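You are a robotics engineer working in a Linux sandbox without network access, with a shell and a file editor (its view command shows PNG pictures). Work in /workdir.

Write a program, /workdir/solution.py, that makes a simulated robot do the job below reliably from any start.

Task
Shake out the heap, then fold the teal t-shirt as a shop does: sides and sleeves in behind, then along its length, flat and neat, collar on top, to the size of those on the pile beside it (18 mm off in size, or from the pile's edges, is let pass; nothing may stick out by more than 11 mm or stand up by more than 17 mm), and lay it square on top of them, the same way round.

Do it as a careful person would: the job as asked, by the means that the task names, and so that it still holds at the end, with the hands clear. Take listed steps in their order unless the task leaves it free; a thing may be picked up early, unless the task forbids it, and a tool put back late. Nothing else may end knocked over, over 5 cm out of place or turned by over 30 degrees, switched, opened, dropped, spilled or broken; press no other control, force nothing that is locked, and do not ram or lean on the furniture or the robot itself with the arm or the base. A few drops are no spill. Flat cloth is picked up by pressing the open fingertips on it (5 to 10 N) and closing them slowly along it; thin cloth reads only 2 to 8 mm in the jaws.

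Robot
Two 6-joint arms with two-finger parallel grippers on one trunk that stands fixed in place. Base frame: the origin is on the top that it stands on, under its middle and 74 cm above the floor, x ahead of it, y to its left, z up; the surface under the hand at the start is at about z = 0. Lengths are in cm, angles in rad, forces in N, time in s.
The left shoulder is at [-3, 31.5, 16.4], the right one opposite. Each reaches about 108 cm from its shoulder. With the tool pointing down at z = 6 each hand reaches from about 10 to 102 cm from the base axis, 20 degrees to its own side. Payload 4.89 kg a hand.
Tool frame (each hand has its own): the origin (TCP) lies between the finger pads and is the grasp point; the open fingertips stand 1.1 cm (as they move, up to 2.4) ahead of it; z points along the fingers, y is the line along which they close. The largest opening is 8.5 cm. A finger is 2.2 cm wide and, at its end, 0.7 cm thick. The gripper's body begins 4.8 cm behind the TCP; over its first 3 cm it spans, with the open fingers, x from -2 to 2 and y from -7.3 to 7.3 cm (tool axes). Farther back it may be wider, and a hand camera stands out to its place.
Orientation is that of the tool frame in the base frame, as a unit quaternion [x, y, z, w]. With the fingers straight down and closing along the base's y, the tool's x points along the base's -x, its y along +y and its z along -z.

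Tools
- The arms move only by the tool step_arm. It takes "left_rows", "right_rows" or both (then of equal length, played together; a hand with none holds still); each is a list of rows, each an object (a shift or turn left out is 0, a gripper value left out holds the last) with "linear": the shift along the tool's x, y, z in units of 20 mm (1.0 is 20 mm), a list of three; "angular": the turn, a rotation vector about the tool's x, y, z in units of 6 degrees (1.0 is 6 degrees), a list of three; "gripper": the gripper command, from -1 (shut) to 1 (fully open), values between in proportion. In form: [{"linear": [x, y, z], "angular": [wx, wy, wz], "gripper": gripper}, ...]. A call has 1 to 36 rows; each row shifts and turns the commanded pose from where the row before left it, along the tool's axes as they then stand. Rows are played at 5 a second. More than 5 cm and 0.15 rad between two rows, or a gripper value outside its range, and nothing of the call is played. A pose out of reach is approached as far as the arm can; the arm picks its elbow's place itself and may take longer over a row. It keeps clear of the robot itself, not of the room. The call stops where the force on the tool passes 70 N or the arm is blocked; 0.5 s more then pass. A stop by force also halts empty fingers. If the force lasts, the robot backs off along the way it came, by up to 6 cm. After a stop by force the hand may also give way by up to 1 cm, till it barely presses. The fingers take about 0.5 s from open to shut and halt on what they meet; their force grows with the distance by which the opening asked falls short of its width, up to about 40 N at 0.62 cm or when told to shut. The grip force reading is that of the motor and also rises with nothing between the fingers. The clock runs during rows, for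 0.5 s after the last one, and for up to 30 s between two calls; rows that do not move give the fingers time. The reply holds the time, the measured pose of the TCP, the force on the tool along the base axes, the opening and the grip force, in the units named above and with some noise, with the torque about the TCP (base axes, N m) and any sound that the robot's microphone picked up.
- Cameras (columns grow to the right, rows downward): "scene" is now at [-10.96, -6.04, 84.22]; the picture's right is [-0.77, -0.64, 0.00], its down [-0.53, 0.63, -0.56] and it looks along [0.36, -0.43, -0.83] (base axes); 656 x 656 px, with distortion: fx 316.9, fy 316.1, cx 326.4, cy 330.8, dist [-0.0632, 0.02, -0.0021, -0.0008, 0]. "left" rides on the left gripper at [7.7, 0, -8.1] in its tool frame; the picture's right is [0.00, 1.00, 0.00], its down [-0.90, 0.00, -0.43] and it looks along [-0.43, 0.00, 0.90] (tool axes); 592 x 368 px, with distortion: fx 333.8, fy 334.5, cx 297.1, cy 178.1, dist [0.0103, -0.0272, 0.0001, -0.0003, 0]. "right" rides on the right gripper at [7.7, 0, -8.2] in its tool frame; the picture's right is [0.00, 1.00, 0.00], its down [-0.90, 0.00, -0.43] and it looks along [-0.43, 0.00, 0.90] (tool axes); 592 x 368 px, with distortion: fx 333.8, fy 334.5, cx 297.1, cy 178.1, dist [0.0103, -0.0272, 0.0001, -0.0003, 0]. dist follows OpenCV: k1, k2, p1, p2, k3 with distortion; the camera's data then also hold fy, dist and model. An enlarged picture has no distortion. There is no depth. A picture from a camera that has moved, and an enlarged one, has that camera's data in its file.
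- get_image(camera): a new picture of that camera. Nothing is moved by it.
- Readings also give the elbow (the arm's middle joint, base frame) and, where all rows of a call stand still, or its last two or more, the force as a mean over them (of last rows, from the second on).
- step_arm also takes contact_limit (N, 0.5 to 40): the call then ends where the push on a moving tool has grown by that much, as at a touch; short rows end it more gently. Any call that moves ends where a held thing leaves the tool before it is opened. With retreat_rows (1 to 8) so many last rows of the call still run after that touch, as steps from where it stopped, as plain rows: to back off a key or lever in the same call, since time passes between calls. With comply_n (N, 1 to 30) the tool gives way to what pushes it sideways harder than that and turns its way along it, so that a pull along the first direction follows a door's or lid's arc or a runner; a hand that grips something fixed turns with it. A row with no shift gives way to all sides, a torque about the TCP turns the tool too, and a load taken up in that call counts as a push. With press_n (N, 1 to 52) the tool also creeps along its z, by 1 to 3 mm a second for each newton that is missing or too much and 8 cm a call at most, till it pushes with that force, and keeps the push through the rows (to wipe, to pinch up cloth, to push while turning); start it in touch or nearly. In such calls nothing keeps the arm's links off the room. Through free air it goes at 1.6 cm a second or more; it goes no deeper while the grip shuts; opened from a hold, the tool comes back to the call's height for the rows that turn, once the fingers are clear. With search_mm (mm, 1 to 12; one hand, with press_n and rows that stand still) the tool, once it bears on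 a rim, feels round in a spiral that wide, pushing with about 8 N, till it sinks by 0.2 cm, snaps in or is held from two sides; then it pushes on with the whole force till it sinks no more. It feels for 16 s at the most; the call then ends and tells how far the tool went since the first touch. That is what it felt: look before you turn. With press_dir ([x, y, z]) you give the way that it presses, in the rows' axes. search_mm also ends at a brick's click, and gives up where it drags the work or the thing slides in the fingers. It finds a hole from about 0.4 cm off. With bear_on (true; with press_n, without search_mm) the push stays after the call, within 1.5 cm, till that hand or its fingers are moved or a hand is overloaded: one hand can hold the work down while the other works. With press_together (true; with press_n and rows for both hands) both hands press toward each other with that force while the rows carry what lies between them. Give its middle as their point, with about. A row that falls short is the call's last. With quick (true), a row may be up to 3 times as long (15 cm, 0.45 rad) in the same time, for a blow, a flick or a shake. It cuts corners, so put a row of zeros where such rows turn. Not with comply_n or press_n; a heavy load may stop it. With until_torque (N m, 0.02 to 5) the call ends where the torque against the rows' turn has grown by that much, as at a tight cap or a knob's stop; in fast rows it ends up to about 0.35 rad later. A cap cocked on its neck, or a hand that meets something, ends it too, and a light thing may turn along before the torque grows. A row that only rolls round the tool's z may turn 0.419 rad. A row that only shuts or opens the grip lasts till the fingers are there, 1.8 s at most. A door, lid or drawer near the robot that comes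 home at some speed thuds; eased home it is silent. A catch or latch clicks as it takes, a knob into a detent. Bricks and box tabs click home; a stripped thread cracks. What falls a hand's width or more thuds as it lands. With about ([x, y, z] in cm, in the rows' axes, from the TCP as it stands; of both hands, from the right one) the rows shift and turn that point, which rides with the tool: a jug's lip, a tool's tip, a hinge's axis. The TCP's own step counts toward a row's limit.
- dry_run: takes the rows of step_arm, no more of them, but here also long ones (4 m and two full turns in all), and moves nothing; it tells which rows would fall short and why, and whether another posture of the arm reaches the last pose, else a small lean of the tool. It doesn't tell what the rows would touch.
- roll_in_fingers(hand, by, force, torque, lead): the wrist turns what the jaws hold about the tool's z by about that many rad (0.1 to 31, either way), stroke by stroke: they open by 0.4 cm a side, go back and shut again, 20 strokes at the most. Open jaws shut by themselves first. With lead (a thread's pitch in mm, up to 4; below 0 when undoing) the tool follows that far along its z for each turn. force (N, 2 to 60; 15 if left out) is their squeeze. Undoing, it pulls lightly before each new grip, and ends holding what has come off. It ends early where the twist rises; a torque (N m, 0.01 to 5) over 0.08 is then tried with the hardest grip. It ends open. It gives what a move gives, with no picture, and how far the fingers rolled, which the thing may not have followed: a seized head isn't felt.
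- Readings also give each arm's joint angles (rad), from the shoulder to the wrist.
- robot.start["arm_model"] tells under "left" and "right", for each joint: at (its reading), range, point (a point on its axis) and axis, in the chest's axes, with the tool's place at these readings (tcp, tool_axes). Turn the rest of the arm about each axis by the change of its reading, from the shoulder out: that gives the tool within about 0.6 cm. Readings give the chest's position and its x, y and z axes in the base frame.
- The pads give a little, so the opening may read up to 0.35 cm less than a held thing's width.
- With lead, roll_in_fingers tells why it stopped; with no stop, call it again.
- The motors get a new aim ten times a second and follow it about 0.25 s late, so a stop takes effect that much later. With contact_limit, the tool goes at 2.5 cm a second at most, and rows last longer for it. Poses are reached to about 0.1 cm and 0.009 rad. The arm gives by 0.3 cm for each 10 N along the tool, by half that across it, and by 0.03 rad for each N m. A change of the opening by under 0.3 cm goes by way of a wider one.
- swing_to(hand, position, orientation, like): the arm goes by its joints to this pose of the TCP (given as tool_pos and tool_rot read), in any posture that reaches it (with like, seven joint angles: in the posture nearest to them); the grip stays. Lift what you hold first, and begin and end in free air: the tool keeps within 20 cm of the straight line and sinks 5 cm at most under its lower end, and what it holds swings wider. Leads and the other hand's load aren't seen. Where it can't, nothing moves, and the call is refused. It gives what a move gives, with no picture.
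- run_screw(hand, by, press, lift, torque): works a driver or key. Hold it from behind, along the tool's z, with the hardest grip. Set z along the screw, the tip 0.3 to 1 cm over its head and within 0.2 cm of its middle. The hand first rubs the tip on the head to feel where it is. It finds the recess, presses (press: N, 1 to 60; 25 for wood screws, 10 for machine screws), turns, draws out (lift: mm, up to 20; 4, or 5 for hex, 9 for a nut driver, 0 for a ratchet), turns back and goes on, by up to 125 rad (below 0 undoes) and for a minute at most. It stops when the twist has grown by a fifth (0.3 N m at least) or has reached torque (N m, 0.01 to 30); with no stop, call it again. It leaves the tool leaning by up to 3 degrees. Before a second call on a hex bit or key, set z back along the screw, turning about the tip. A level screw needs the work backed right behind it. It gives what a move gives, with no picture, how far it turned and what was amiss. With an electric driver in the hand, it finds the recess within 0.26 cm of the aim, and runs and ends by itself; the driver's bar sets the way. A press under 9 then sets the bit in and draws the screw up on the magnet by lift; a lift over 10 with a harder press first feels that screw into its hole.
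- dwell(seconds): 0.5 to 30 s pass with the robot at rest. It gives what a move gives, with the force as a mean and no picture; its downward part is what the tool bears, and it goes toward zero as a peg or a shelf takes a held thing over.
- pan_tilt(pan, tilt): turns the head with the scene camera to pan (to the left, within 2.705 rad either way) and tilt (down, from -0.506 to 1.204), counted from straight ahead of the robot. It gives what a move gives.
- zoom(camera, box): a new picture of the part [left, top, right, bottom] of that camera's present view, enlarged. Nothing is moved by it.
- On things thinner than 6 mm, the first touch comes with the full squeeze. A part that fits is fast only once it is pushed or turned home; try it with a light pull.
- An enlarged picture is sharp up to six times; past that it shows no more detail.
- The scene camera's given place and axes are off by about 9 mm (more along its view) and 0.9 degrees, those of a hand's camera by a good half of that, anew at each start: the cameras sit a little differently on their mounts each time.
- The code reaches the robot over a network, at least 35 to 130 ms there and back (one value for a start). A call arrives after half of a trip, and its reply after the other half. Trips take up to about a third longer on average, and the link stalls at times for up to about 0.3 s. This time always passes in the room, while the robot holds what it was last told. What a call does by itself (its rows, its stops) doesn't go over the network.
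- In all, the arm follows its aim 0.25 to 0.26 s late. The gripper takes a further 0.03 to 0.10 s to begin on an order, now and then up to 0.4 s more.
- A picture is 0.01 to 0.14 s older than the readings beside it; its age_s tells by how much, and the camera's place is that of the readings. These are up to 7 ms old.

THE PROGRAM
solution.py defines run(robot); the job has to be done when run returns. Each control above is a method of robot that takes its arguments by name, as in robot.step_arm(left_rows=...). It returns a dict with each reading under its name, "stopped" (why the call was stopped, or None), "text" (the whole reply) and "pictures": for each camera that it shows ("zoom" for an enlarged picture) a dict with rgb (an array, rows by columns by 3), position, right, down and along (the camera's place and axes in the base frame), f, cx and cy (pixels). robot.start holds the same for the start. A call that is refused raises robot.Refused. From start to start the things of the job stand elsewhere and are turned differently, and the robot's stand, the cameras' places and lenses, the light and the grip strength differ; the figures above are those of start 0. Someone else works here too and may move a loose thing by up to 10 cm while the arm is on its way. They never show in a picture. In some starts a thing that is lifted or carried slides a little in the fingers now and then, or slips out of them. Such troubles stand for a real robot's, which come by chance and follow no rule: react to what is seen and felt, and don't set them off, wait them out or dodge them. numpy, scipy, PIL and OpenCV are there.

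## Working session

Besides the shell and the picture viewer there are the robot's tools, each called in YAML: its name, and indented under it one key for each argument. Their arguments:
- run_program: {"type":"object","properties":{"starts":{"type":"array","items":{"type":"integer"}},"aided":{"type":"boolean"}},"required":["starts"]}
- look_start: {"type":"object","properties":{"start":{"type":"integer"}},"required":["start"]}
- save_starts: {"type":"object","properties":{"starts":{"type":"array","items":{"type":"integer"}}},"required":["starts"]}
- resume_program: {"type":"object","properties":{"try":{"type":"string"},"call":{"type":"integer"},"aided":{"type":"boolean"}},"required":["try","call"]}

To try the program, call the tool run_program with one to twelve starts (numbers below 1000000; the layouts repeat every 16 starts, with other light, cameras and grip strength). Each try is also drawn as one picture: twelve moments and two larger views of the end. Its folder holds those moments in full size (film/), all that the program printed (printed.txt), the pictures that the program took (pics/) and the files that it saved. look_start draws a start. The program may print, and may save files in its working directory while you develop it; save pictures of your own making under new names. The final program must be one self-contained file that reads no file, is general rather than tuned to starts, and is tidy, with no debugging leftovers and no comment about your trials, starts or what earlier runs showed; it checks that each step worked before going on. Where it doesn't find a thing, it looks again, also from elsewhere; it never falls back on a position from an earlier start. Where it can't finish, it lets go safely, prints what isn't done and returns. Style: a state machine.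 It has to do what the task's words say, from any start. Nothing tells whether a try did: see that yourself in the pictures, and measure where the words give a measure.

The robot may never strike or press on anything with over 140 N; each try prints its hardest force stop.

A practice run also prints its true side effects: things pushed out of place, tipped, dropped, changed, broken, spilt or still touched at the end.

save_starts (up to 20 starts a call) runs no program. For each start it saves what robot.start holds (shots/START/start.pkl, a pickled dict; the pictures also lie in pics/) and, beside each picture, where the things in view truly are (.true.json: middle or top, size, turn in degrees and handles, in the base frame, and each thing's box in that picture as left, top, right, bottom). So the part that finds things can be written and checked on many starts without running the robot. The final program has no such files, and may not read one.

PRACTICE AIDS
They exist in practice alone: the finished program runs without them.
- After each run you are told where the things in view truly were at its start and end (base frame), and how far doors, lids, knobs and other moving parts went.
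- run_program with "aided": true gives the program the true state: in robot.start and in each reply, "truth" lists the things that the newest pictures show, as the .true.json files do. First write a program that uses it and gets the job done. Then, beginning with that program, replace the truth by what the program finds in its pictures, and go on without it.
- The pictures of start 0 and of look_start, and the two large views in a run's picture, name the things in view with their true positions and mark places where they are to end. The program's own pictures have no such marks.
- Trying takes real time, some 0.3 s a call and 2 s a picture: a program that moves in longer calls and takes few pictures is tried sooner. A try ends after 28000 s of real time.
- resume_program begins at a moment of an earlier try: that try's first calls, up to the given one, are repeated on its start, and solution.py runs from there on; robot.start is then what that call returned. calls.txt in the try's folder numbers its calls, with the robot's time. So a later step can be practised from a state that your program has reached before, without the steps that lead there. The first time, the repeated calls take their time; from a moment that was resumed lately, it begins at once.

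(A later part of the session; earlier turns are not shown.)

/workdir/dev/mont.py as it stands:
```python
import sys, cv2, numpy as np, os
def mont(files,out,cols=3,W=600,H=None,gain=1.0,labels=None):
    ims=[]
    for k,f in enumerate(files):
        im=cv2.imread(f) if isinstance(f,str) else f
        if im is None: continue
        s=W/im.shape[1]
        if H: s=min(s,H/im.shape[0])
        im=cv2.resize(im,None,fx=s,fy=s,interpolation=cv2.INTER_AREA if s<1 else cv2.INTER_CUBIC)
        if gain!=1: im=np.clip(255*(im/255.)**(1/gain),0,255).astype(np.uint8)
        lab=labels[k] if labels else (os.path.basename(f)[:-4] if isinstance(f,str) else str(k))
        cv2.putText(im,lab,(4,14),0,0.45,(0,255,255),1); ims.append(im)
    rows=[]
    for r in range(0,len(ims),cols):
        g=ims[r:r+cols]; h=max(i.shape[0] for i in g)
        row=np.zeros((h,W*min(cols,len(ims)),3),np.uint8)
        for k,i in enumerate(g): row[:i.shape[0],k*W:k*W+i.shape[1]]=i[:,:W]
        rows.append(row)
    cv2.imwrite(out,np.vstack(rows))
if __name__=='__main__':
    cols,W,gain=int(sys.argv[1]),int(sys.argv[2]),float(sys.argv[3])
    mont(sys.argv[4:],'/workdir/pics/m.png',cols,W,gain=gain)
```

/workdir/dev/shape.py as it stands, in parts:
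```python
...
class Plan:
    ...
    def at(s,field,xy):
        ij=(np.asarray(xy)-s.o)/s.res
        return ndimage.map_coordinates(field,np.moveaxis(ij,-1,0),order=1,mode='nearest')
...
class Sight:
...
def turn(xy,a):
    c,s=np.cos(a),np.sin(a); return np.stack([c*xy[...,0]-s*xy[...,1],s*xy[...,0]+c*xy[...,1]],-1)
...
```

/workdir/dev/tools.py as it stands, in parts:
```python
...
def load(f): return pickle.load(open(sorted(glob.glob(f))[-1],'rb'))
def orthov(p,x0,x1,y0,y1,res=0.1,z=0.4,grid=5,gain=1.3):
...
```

View /workdir/pics/m.png

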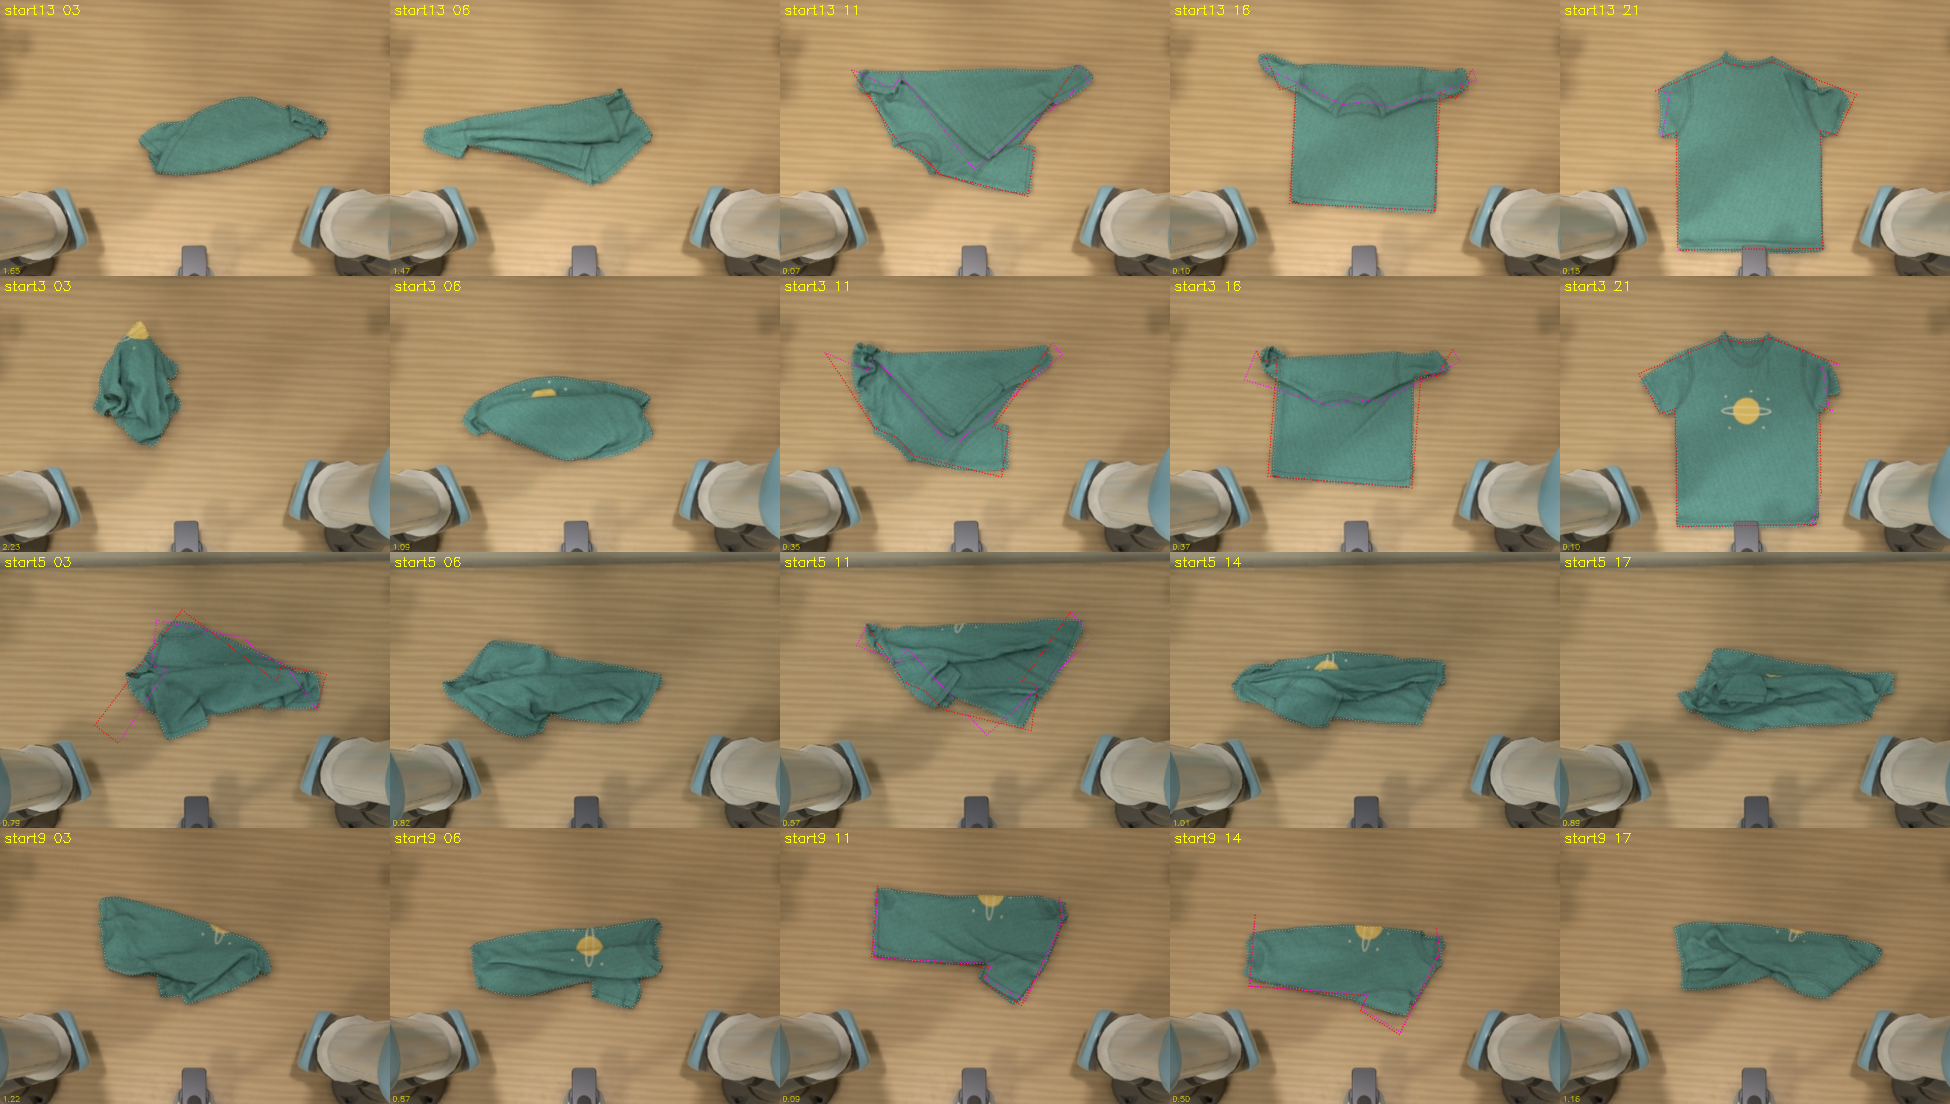

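```bash
cd /workdir; python3 - <<'EOF'
exec(open('/workdir/dev/tools.py').read())
ims=[]
for s in (13,3):
    ims.append(orthov(load(f'runs/007_start{s}/21_over.pkl'),3,63,-30,30,0.1,grid=0))
ims.append(cv2.imread(glob.glob('runs/007_start13/*_mast.png')[0]))
for f in ['start13/14_spread','start13/19_spread','start3/19_spread','start3/12_aim','start3/07_aim','start5/09_spread']: ims.append(cv2.imread(f'runs/007_{f}.png'))
mont(ims,'pics/m.png',3,560,H=480)
EOF
for s in 13 3; do grep -E "above|pinched|shut" runs/007_start$s/log.txt | sed -E 's/ F [-0-9.]+ [-0-9.]+//g' | head -18; done
```

```text
#5 above t 6.2 r23 | 44.1 39.8 42.2 0.8 o8.51 g0 | 26.8 -24.4 3.1 1.6 o5.51 g1
#6 pinched t 14.0 r216 | 44.1 39.8 42.2 0.4 o8.51 g0 | 26.9 -24.4 2.8 5.9 o0.34 g9
#7 shut t 14.9 r231 | 44.1 39.8 42.2 0.6 o8.51 g0 | 26.8 -24.4 3.5 0.2 o0.31 g8
#14 above t 29.6 r355 | 35.4 11.2 2.9 0.7 o5.49 g0 | 43.8 -39.8 41.8 0.6 o5.48 g0
#15 pinched t 37.9 r449 | 35.4 11.2 2.7 6.4 o0.4 g5 | 43.8 -39.8 41.8 -0.1 o5.48 g0
#16 shut t 38.9 r461 | 35.4 11.3 3.4 0.0 o0.4 g6 | 43.8 -39.8 41.8 -0.1 o5.48 g0
#24 above t 52.9 r583 | 36.3 37.3 2.5 1.0 o5.0 g0 | 36.0 -15.0 2.5 1.4 o5.04 g1
#25 pinched t 60.6 r686 | 36.3 37.3 2.7 7.1 o0.43 g5 | 36.0 -14.9 2.7 7.4 o0.41 g12
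#26 shut t 61.6 r702 | 36.3 37.2 3.4 0.6 o0.4 g4 | 36.0 -15.0 3.5 0.8 o0.38 g11
#38 above t 79.8 r824 | 49.9 26.7 2.8 0.6 o5.03 g1 | 24.8 -12.8 2.6 0.4 o5.0 g0
#39 pinched t 87.2 r1057 | 49.9 26.6 2.9 7.1 o0.35 g9 | 24.9 -12.8 2.6 4.7 o0.35 g11
#40 shut t 88.2 r1077 | 49.8 26.6 3.7 0.5 o0.33 g8 | 24.8 -12.8 3.3 -0.1 o0.35 g10
#52 above t 106.9 r1227 | 21.5 15.4 2.7 0.6 o5.06 g0 | 18.9 -15.5 2.9 -0.1 o5.04 g0
#53 pinched t 114.5 r1296 | 21.5 15.4 2.7 3.0 o0.43 g7 | 18.9 -15.4 2.7 3.6 o0.35 g31
#54 shut t 115.4 r1307 | 21.5 15.4 3.4 0.2 o0.38 g6 | 18.9 -15.5 3.4 0.2 o0.35 g31
#66 above t 135.2 r1446 | 10.4 -15.3 13.8 0.0 o5.0 g0 | 43.4 -21.2 12.7 0.0 o5.05 g0
#67 pinched t 137.3 r1448 | 10.3 -15.2 12.8 0.6 o0.0 g22 | 43.4 -21.2 11.8 -0.6 o0.0 g25
#68 shut t 138.3 r1449 | 10.3 -15.3 13.7 0.1 o0.0 g22 | 43.5 -21.2 12.7 0.5 o0.0 g25
#5 above t 7.3 r36 | 44.2 39.7 42.0 -0.6 o8.52 g0 | 36.3 -20.2 3.4 5.6 o5.56 g0
#6 pinched t 14.8 r245 | 44.2 39.7 42.0 0.8 o8.52 g0 | 36.2 -20.3 3.5 6.8 o0.25 g3
#7 shut t 15.8 r260 | 44.2 39.7 42.0 -0.5 o8.52 g0 | 36.2 -20.3 4.3 0.8 o0.19 g3
#14 above t 29.8 r345 | 38.8 19.5 2.8 7.1 o5.49 g1 | 43.8 -40.0 41.7 0.4 o5.52 g0
#15 pinched t 33.5 r401 | 38.9 19.5 3.1 7.0 o0.45 g21 | 43.8 -40.0 41.7 0.1 o5.52 g0
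#16 shut t 34.5 r416 | 38.8 19.6 3.9 -0.6 o0.42 g21 | 43.8 -40.0 41.7 0.5 o5.52 g0
#24 above t 48.9 r556 | 34.8 25.0 2.6 7.0 o5.05 g1 | 30.8 -18.4 2.6 1.3 o5.06 g0
#25 pinched t 56.5 r653 | 34.8 25.0 3.0 7.0 o0.42 g21 | 30.9 -18.3 2.7 6.6 o0.47 g4
#26 shut t 57.5 r666 | 34.7 24.9 3.8 -0.5 o0.42 g20 | 30.8 -18.4 3.4 -0.8 o0.42 g5
#38 above t 76.0 r814 | 47.5 25.0 2.9 1.7 o4.98 g0 | 24.8 -9.5 2.7 0.0 o5.05 g0
#39 pinched t 84.8 r930 | 47.5 25.0 2.9 8.2 o0.39 g21 | 24.8 -9.5 2.6 9.6 o0.3 g21
#40 shut t 85.8 r945 | 47.4 25.0 3.7 0.0 o0.39 g20 | 24.8 -9.5 3.4 -0.9 o0.3 g20
#52 above t 103.8 r1095 | 22.0 18.7 2.7 0.5 o5.03 g0 | 19.6 -12.0 2.8 0.2 o5.05 g0
#53 pinched t 107.4 r1126 | 22.0 18.8 2.6 7.3 o0.4 g21 | 19.6 -12.0 2.6 8.9 o0.34 g21
#54 shut t 108.4 r1138 | 22.0 18.7 3.4 0.2 o0.35 g21 | 19.6 -12.0 3.4 -0.3 o0.34 g21
#66 above t 129.1 r1278 | 43.6 23.7 2.8 0.1 o5.05 g0 | 11.0 15.1 2.6 0.9 o5.03 g0
#67 pinched t 134.7 r1327 | 43.6 23.6 2.6 6.3 o0.34 g21 | 11.0 15.2 2.6 5.6 o0.37 g21
#68 shut t 135.7 r1337 | 43.5 23.6 3.5 -0.1 o0.34 g20 | 11.0 15.2 3.4 0.3 o0.37 g21
```

View /workdir/pics/m.png

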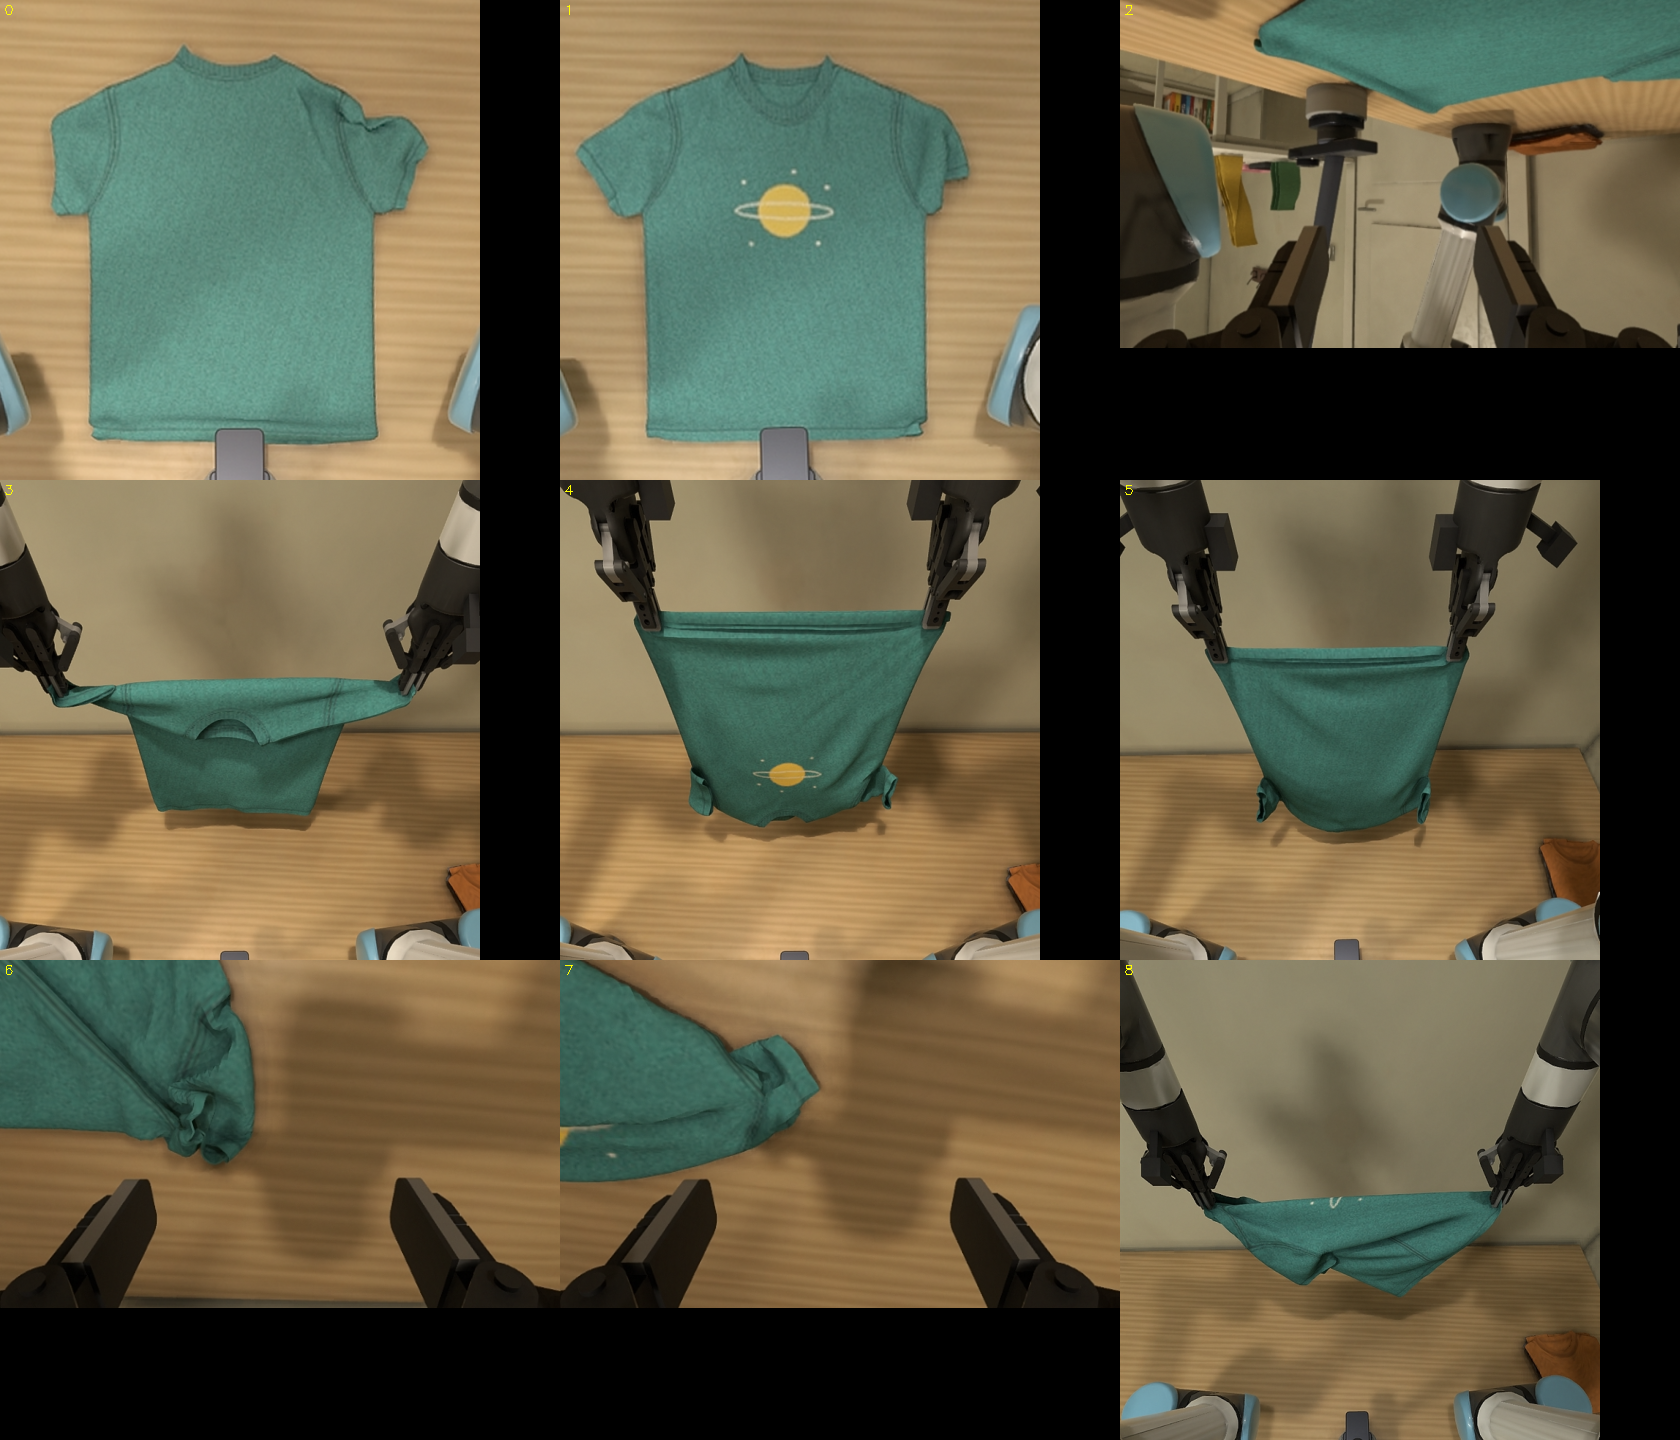

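```bash
cd /workdir; grep -n "laid" runs/007_start13/log.txt | cut -c1-60; sed -n 60,64p runs/007_start13/calls.txt; python3 - <<'EOF'
exec(open('/workdir/dev/tools.py').read())
P=Plan(2,70,-40,40,0.2)
for s in (13,3,5,9):
    fs=sorted(glob.glob(f'runs/007_start{s}/*_cal_*.pkl')); Ss=[Sight(P,load(f),0.5) for f in fs]; ref=Ss[0]; out=[]
    for f,S in zip(fs,Ss):
        e=S.edge[::4]; c=ref.centre
        g=lambda x:P.at(ref.sd,c+turn(e-c,x[2]/57.3)*(1+x[3]/100)+x[:2])*(P.at(ref.free,e)>-2)
        r=optimize.least_squares(g,np.zeros(4),loss='cauchy',f_scale=0.3,diff_step=None,jac=lambda x:np.stack([(g(x+d)-g(x-d))/0.2 for d in np.eye(4)*0.1],1))
        out.append(f.split('cal_')[1][:-4]+str(r.x.round(1)))
    print(s,*out[1:])
EOF
grep aim runs/007_start13/log.txt | tr '\n' ' '
```

```text
7:#10 laid t 24.7 r342 | 44.1 39.8 42.3 F 0.8 0.4 0.7 o8.51 
15:#19 laid t 48.5 r568 | 43.8 40.3 42.0 F 0.4 -0.2 -0.7 o5.
31:#33 laid t 75.4 r811 | 43.8 40.0 42.1 F 0.2 0.2 0.2 o5.47
48:#47 laid t 102.0 r1217 | 44.2 40.2 42.0 F -0.7 -0.1 0.3 o
65:#61 laid t 130.0 r1438 | 43.9 40.2 42.0 F -0.5 0.1 0.1 o5
81:#75 laid t 153.7 r1465 | 43.9 40.0 42.1 F 0.3 0.6 0.6 o5.
60 126.6 s zoom
61 130.0 s step_arm
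62 130.1 s zoom
63 133.7 s step_arm
64 133.7 s get_image
13 left_90[-0.4 -1.1  0.   0.6] left_-90[ 1.1 -0.4  0.1  0.3] right_0[-0.1 -0.9 -0.7  0.4] right_90[ 0.6 -0.9 -0.7  0.3] right_-90[-0.2 -0.1 -0.8  0.4]
3 left_90[-1.2 -0.9  0.1  0.5] left_-90[ 1.  -1.2 -0.   0.5] right_0[ 0.3 -1.3  1.3  2.1] right_90[-0.1 -0.8  1.1  2.1] right_-90[-0.3 -1.5  1.1  2. ]
5 left_90[-0.6  0.7  0.2  0.2] left_-90[-1.  -0.3 -0.   0.1] right_0[-0.4 -0.1 -0.4  0.8] right_90[-0.7  0.2 -0.6  0.3] right_-90[-0.9 -0.3 -0.9  0.2]
9 left_90[-1.6  0.2  0.1  0.3] left_-90[-0.5 -1.6 -0.   0.3] right_0[ 0.1 -0.2 -0.5  1.2] right_90[-1.5 -0.  -0.7  0.9] right_-90[-0.2 -1.6 -0.7  0.6]
  aim left [ 0.  -0.4] 0.12   aim left [ 0.2 -0.8] 0.18   aim right [-0.4 -0.2] 0.10   aim left [-0.2 -1. ] 0.18   aim right [-0.2 -0.4] 0.07   aim left [-0.4 -0.4] 0.08   aim right [-0.2 -0.4] 0.10   aim left [ 0.  -0.4] 0.08   aim right [-0.8 -0.6] 0.12 
```

```bash
cd /workdir; ls -la . dev runs; cat dev/lib1.py
```

```text
.:
total 48
drwxr-xr-x  7 agent agent  4096 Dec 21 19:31 .
drwxr-xr-x 22 root  root   4096 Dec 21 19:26 ..
drwxr-xr-x  2 agent agent  4096 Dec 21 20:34 dev
drwxr-xr-x  2 agent agent  4096 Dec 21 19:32 pics
drwxr-xr-x 19 agent agent  4096 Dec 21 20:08 runs
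drwxr-xr-x 18 agent agent  4096 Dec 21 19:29 shots
-rw-r--r--  1 agent agent 18812 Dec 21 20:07 solution.py
drwxr-xr-x  3 agent agent  4096 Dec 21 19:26 start0

dev:
total 84
drwxr-xr-x 2 agent agent 4096 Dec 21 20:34 .
drwxr-xr-x 7 agent agent 4096 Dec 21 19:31 ..
-rw-r--r-- 1 agent agent 1769 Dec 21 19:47 arm.py
-rw-r--r-- 1 agent agent  753 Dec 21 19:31 e1.py
-rw-r--r-- 1 agent agent  771 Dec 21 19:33 e2.py
-rw-r--r-- 1 agent agent  655 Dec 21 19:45 e3.py
-rw-r--r-- 1 agent agent 2967 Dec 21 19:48 e4.py
-rw-r--r-- 1 agent agent  633 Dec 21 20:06 e5.py
-rw-r--r-- 1 agent agent 4171 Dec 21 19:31 lib0.py
-rw-r--r-- 1 agent agent 5816 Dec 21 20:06 lib1.py
-rw-r--r-- 1 agent agent 1821 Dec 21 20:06 mock.py
-rw-r--r-- 1 agent agent 1087 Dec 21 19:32 mont.py
-rw-r--r-- 1 agent agent  605 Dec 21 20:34 overs.py
-rw-r--r-- 1 agent agent 5632 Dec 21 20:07 shape.py
-rw-r--r-- 1 agent agent 1946 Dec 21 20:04 tools.py
-rw-r--r-- 1 agent agent  410 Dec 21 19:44 topview.py
-rw-r--r-- 1 agent agent 6731 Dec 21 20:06 unfold.py

runs:
total 76
drwxr-xr-x 19 agent agent 4096 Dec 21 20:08 .
drwxr-xr-x  7 agent agent 4096 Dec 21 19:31 ..
drwxr-xr-x  3 agent agent 4096 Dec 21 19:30 002_start1
drwxr-xr-x  4 agent agent 4096 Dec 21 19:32 003_start0
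drwxr-xr-x  4 agent agent 4096 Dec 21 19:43 004_start0
drwxr-xr-x  4 agent agent 4096 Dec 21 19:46 005_start1
drwxr-xr-x  4 agent agent 4096 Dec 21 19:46 005_start10
drwxr-xr-x  4 agent agent 4096 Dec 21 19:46 005_start11
drwxr-xr-x  4 agent agent 4096 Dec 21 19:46 005_start13
drwxr-xr-x  4 agent agent 4096 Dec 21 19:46 005_start4
drwxr-xr-x  4 agent agent 4096 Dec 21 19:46 005_start5
drwxr-xr-x  4 agent agent 4096 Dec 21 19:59 006_start13
drwxr-xr-x  4 agent agent 4096 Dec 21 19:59 006_start3
drwxr-xr-x  4 agent agent 4096 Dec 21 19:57 006_start5
drwxr-xr-x  4 agent agent 4096 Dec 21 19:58 006_start9
drwxr-xr-x  4 agent agent 4096 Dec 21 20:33 007_start13
drwxr-xr-x  4 agent agent 4096 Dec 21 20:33 007_start3
drwxr-xr-x  4 agent agent 4096 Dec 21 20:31 007_start5
drwxr-xr-x  4 agent agent 4096 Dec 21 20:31 007_start9
import time, pickle, os
import numpy as np, cv2
from scipy.spatial.transform import Rotation as Rot
np.set_printoptions(precision=2, suppress=True, linewidth=160)
LOG=None
def log(*a):
    global LOG
    if LOG is None: LOG=open('log.txt','w')
    print(*a,file=LOG,flush=True)
HANDS=('left','right'); SIDE={'left':1,'right':-1}; OTHER={'left':'right','right':'left'}
DOWN=np.array([[-1.,0,0],[0,1,0],[0,0,-1]])
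def Rz(a): return Rot.from_euler('z',a,degrees=True).as_matrix()
def Ry(a): return Rot.from_euler('y',a,degrees=True).as_matrix()
def Rx(a): return Rot.from_euler('x',a,degrees=True).as_matrix()
def down(yaw=0,pitch=0,roll=0): return Rz(yaw)@Ry(-pitch)@Rx(roll)@DOWN
def gcmd(w): return w/8.5*2-1
def unit(v): v=np.asarray(v,float); return v/np.linalg.norm(v)
class Bot:
    def __init__(s,robot):
        s.r=robot; s.last=robot.start; s.n=0; s.cmd={}; s.sync(); s.q=[]; s.t0=time.time(); s.ncall=0; s.dt=0
    def pos(s,h): return np.array(s.last[h+'_tool_pos'],float)
    def rot(s,h): return Rot.from_quat(s.last[h+'_tool_rot']).as_matrix()
    def sync(s,hands=HANDS):
        for h in hands: s.cmd[h]=(s.pos(h),s.rot(h))
    def call(s,name,**k):
        t=time.time(); o=getattr(s.r,name)(**k); s.ncall+=1
        if 'left_tool_pos' in o: s.last=o
        if o.get('stopped'): log('STOPPED',name,o['stopped'])
        s.dt=time.time()-t
        return o
    def to(s,left=None,right=None,step=4.8,turn=0.145,n=None,gl=None,gr=None):
        "queue a straight move; a target is a position, or (position, rotation); None in either keeps it"
        T={}
        for h,t in (('left',left),('right',right)):
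            if t is None: continue
            p,R=t if isinstance(t,tuple) else (t,None)
            T[h]=(s.cmd[h][0] if p is None else np.array(p,float),s.cmd[h][1] if R is None else R)
        m=n or 1
        for h,(q,S) in T.items():
            m=max(m,int(np.ceil(np.linalg.norm(q-s.cmd[h][0])/step)),int(np.ceil(Rot.from_matrix(s.cmd[h][1].T@S).magnitude()/turn)))
        rows=[{} for _ in range(m)]
        for h,(q,S) in T.items():
            p0,R0=s.cmd[h]; rv=Rot.from_matrix(R0.T@S).as_rotvec(); p,R=p0,R0
            for i in range(m):
                u=(i+1)/m; p1=p0+(q-p0)*u; R1=R0@Rot.from_rotvec(rv*u).as_matrix()
                rows[i][h]={'linear':(R.T@(p1-p)/2).tolist(),'angular':(rv/m/np.radians(6)).tolist()}; p,R=p1,R1
            s.cmd[h]=(q,S)
        for h,g in (('left',gl),('right',gr)):
            if g is None: continue
            a,c=g if isinstance(g,tuple) else (g,g)
            for i in range(m): rows[i].setdefault(h,{})['gripper']=float(gcmd(a+(c-a)*(i+1)/m))
        s.q+=rows; return s
    def fast(s,**k): return s.to(step=12,turn=0.33,**k)
    def go(s,**k):
        q,s.q=s.q,[]; hands=[h for h in HANDS if any(h in r for r in q)] or ['left']
        for a in range(0,len(q),36):
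            o=s.call('step_arm',**{h+'_rows':[r.get(h,{}) for r in q[a:a+36]] for h in hands},**k)
            if o['stopped']: break
        for h in hands:
            e=np.linalg.norm(s.pos(h)-s.cmd[h][0])
            if o['stopped'] or e>1.0 or 'press_n' in k:
                if 'press_n' not in k: log('  resync',h,'err %.1f'%e,[l for l in o['text'].split('\n') if not l.startswith(('left_','right_','chest','head','time','left joints allow','right joints allow'))])
                s.cmd[h]=(s.pos(h),s.rot(h) if Rot.from_matrix(s.cmd[h][1].T@s.rot(h)).magnitude()>0.04 else s.cmd[h][1])
        return o
    def pic(s,cam,name=None,box=None):
        o=s.call('get_image',camera=cam) if box is None else s.call('zoom',camera=cam,box=[int(b) for b in box])
        p=o['pictures']['zoom' if box is not None else cam]
        if name:
            s.n+=1; name='%02d_%s'%(s.n,name)
            cv2.imwrite(name+'.png',p['rgb'][...,::-1]); pickle.dump({**p,'truth':o.get('truth'),'read':{k:v for k,v in s.last.items() if k not in('pictures','text','arm_model')}},open(name+'.pkl','wb'))
        return p
    def show(s,tag=''):
        o=s.last
        f=lambda v:' '.join('%.1f'%x for x in v)
        log('#%d'%s.ncall,tag,'t',o['time_s'],'r%.0f'%(time.time()-s.t0),*[f"| {f(o[h+'_tool_pos'])} F {f(o[h+'_force'])} o{o[h+'_opening']} g{o[h+'_grip_force']:.0f}" for h in HANDS])
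def G(h,v): return {'gl' if h=='left' else 'gr':v}
def project(p,P):
    P=np.asarray(P,float)-p['position']; z=P@p['along']; x=P@p['right']/z; y=P@p['down']/z
    if p.get('dist') is not None:
        k1,k2,p1,p2,k3=p['dist']; r=x*x+y*y; c=1+k1*r+k2*r*r+k3*r**3
        x,y=x*c+2*p1*x*y+p2*(r+2*x*x),y*c+p1*(r+2*y*y)+2*p2*x*y
    return np.stack([p['f']*x+p['cx'],p.get('fy',p['f'])*y+p['cy']],-1)
def rays(p,uv):
    uv=np.asarray(uv,float).reshape(-1,1,2)
    K=np.array([[p['f'],0,p['cx']],[0,p.get('fy',p['f']),p['cy']],[0,0,1]])
    d=p.get('dist'); n=cv2.undistortPoints(uv,K,None if d is None else np.array(d,float)).reshape(-1,2)
    return n[:,:1]*p['right']+n[:,1:]*p['down']+p['along']
def onplane(p,uv,z=0,ax=2):
    d=rays(p,uv); return p['position']+d*((z-p['position'][ax])/d[:,ax])[:,None]
def chroma(rgb,sig=0.8):
    im=cv2.GaussianBlur(rgb.astype(np.float32),(0,0),sig)+2
    return np.log(im[...,0]/im[...,1]),np.log(im[...,2]/im[...,1])
def teal(rgb):
    lr,lb=chroma(rgb); core=((lr+lb<-0.46)&(lr<-0.3)).astype(np.uint8)
    core=cv2.morphologyEx(core,cv2.MORPH_OPEN,np.ones((3,3),np.uint8))
    n,lab,st,_=cv2.connectedComponentsWithStats(core)
    if n<2: return core>0
    big=np.isin(lab,1+np.flatnonzero(st[1:,4]>0.08*st[1:,4].max())).astype(np.uint8)
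    return (cv2.dilate(big,np.ones((5,5),np.uint8))>0)&(lr<-0.15)
def pix(mask): v,u=np.nonzero(mask); return np.stack([u,v],1)
def jaw_yaw(d,pref):
    "yaw whose jaws close along the plan direction d, nearest to pref"
    a=np.degrees(np.arctan2(d[1],d[0]))-90
    return pref+(a-pref+90)%180-90
```

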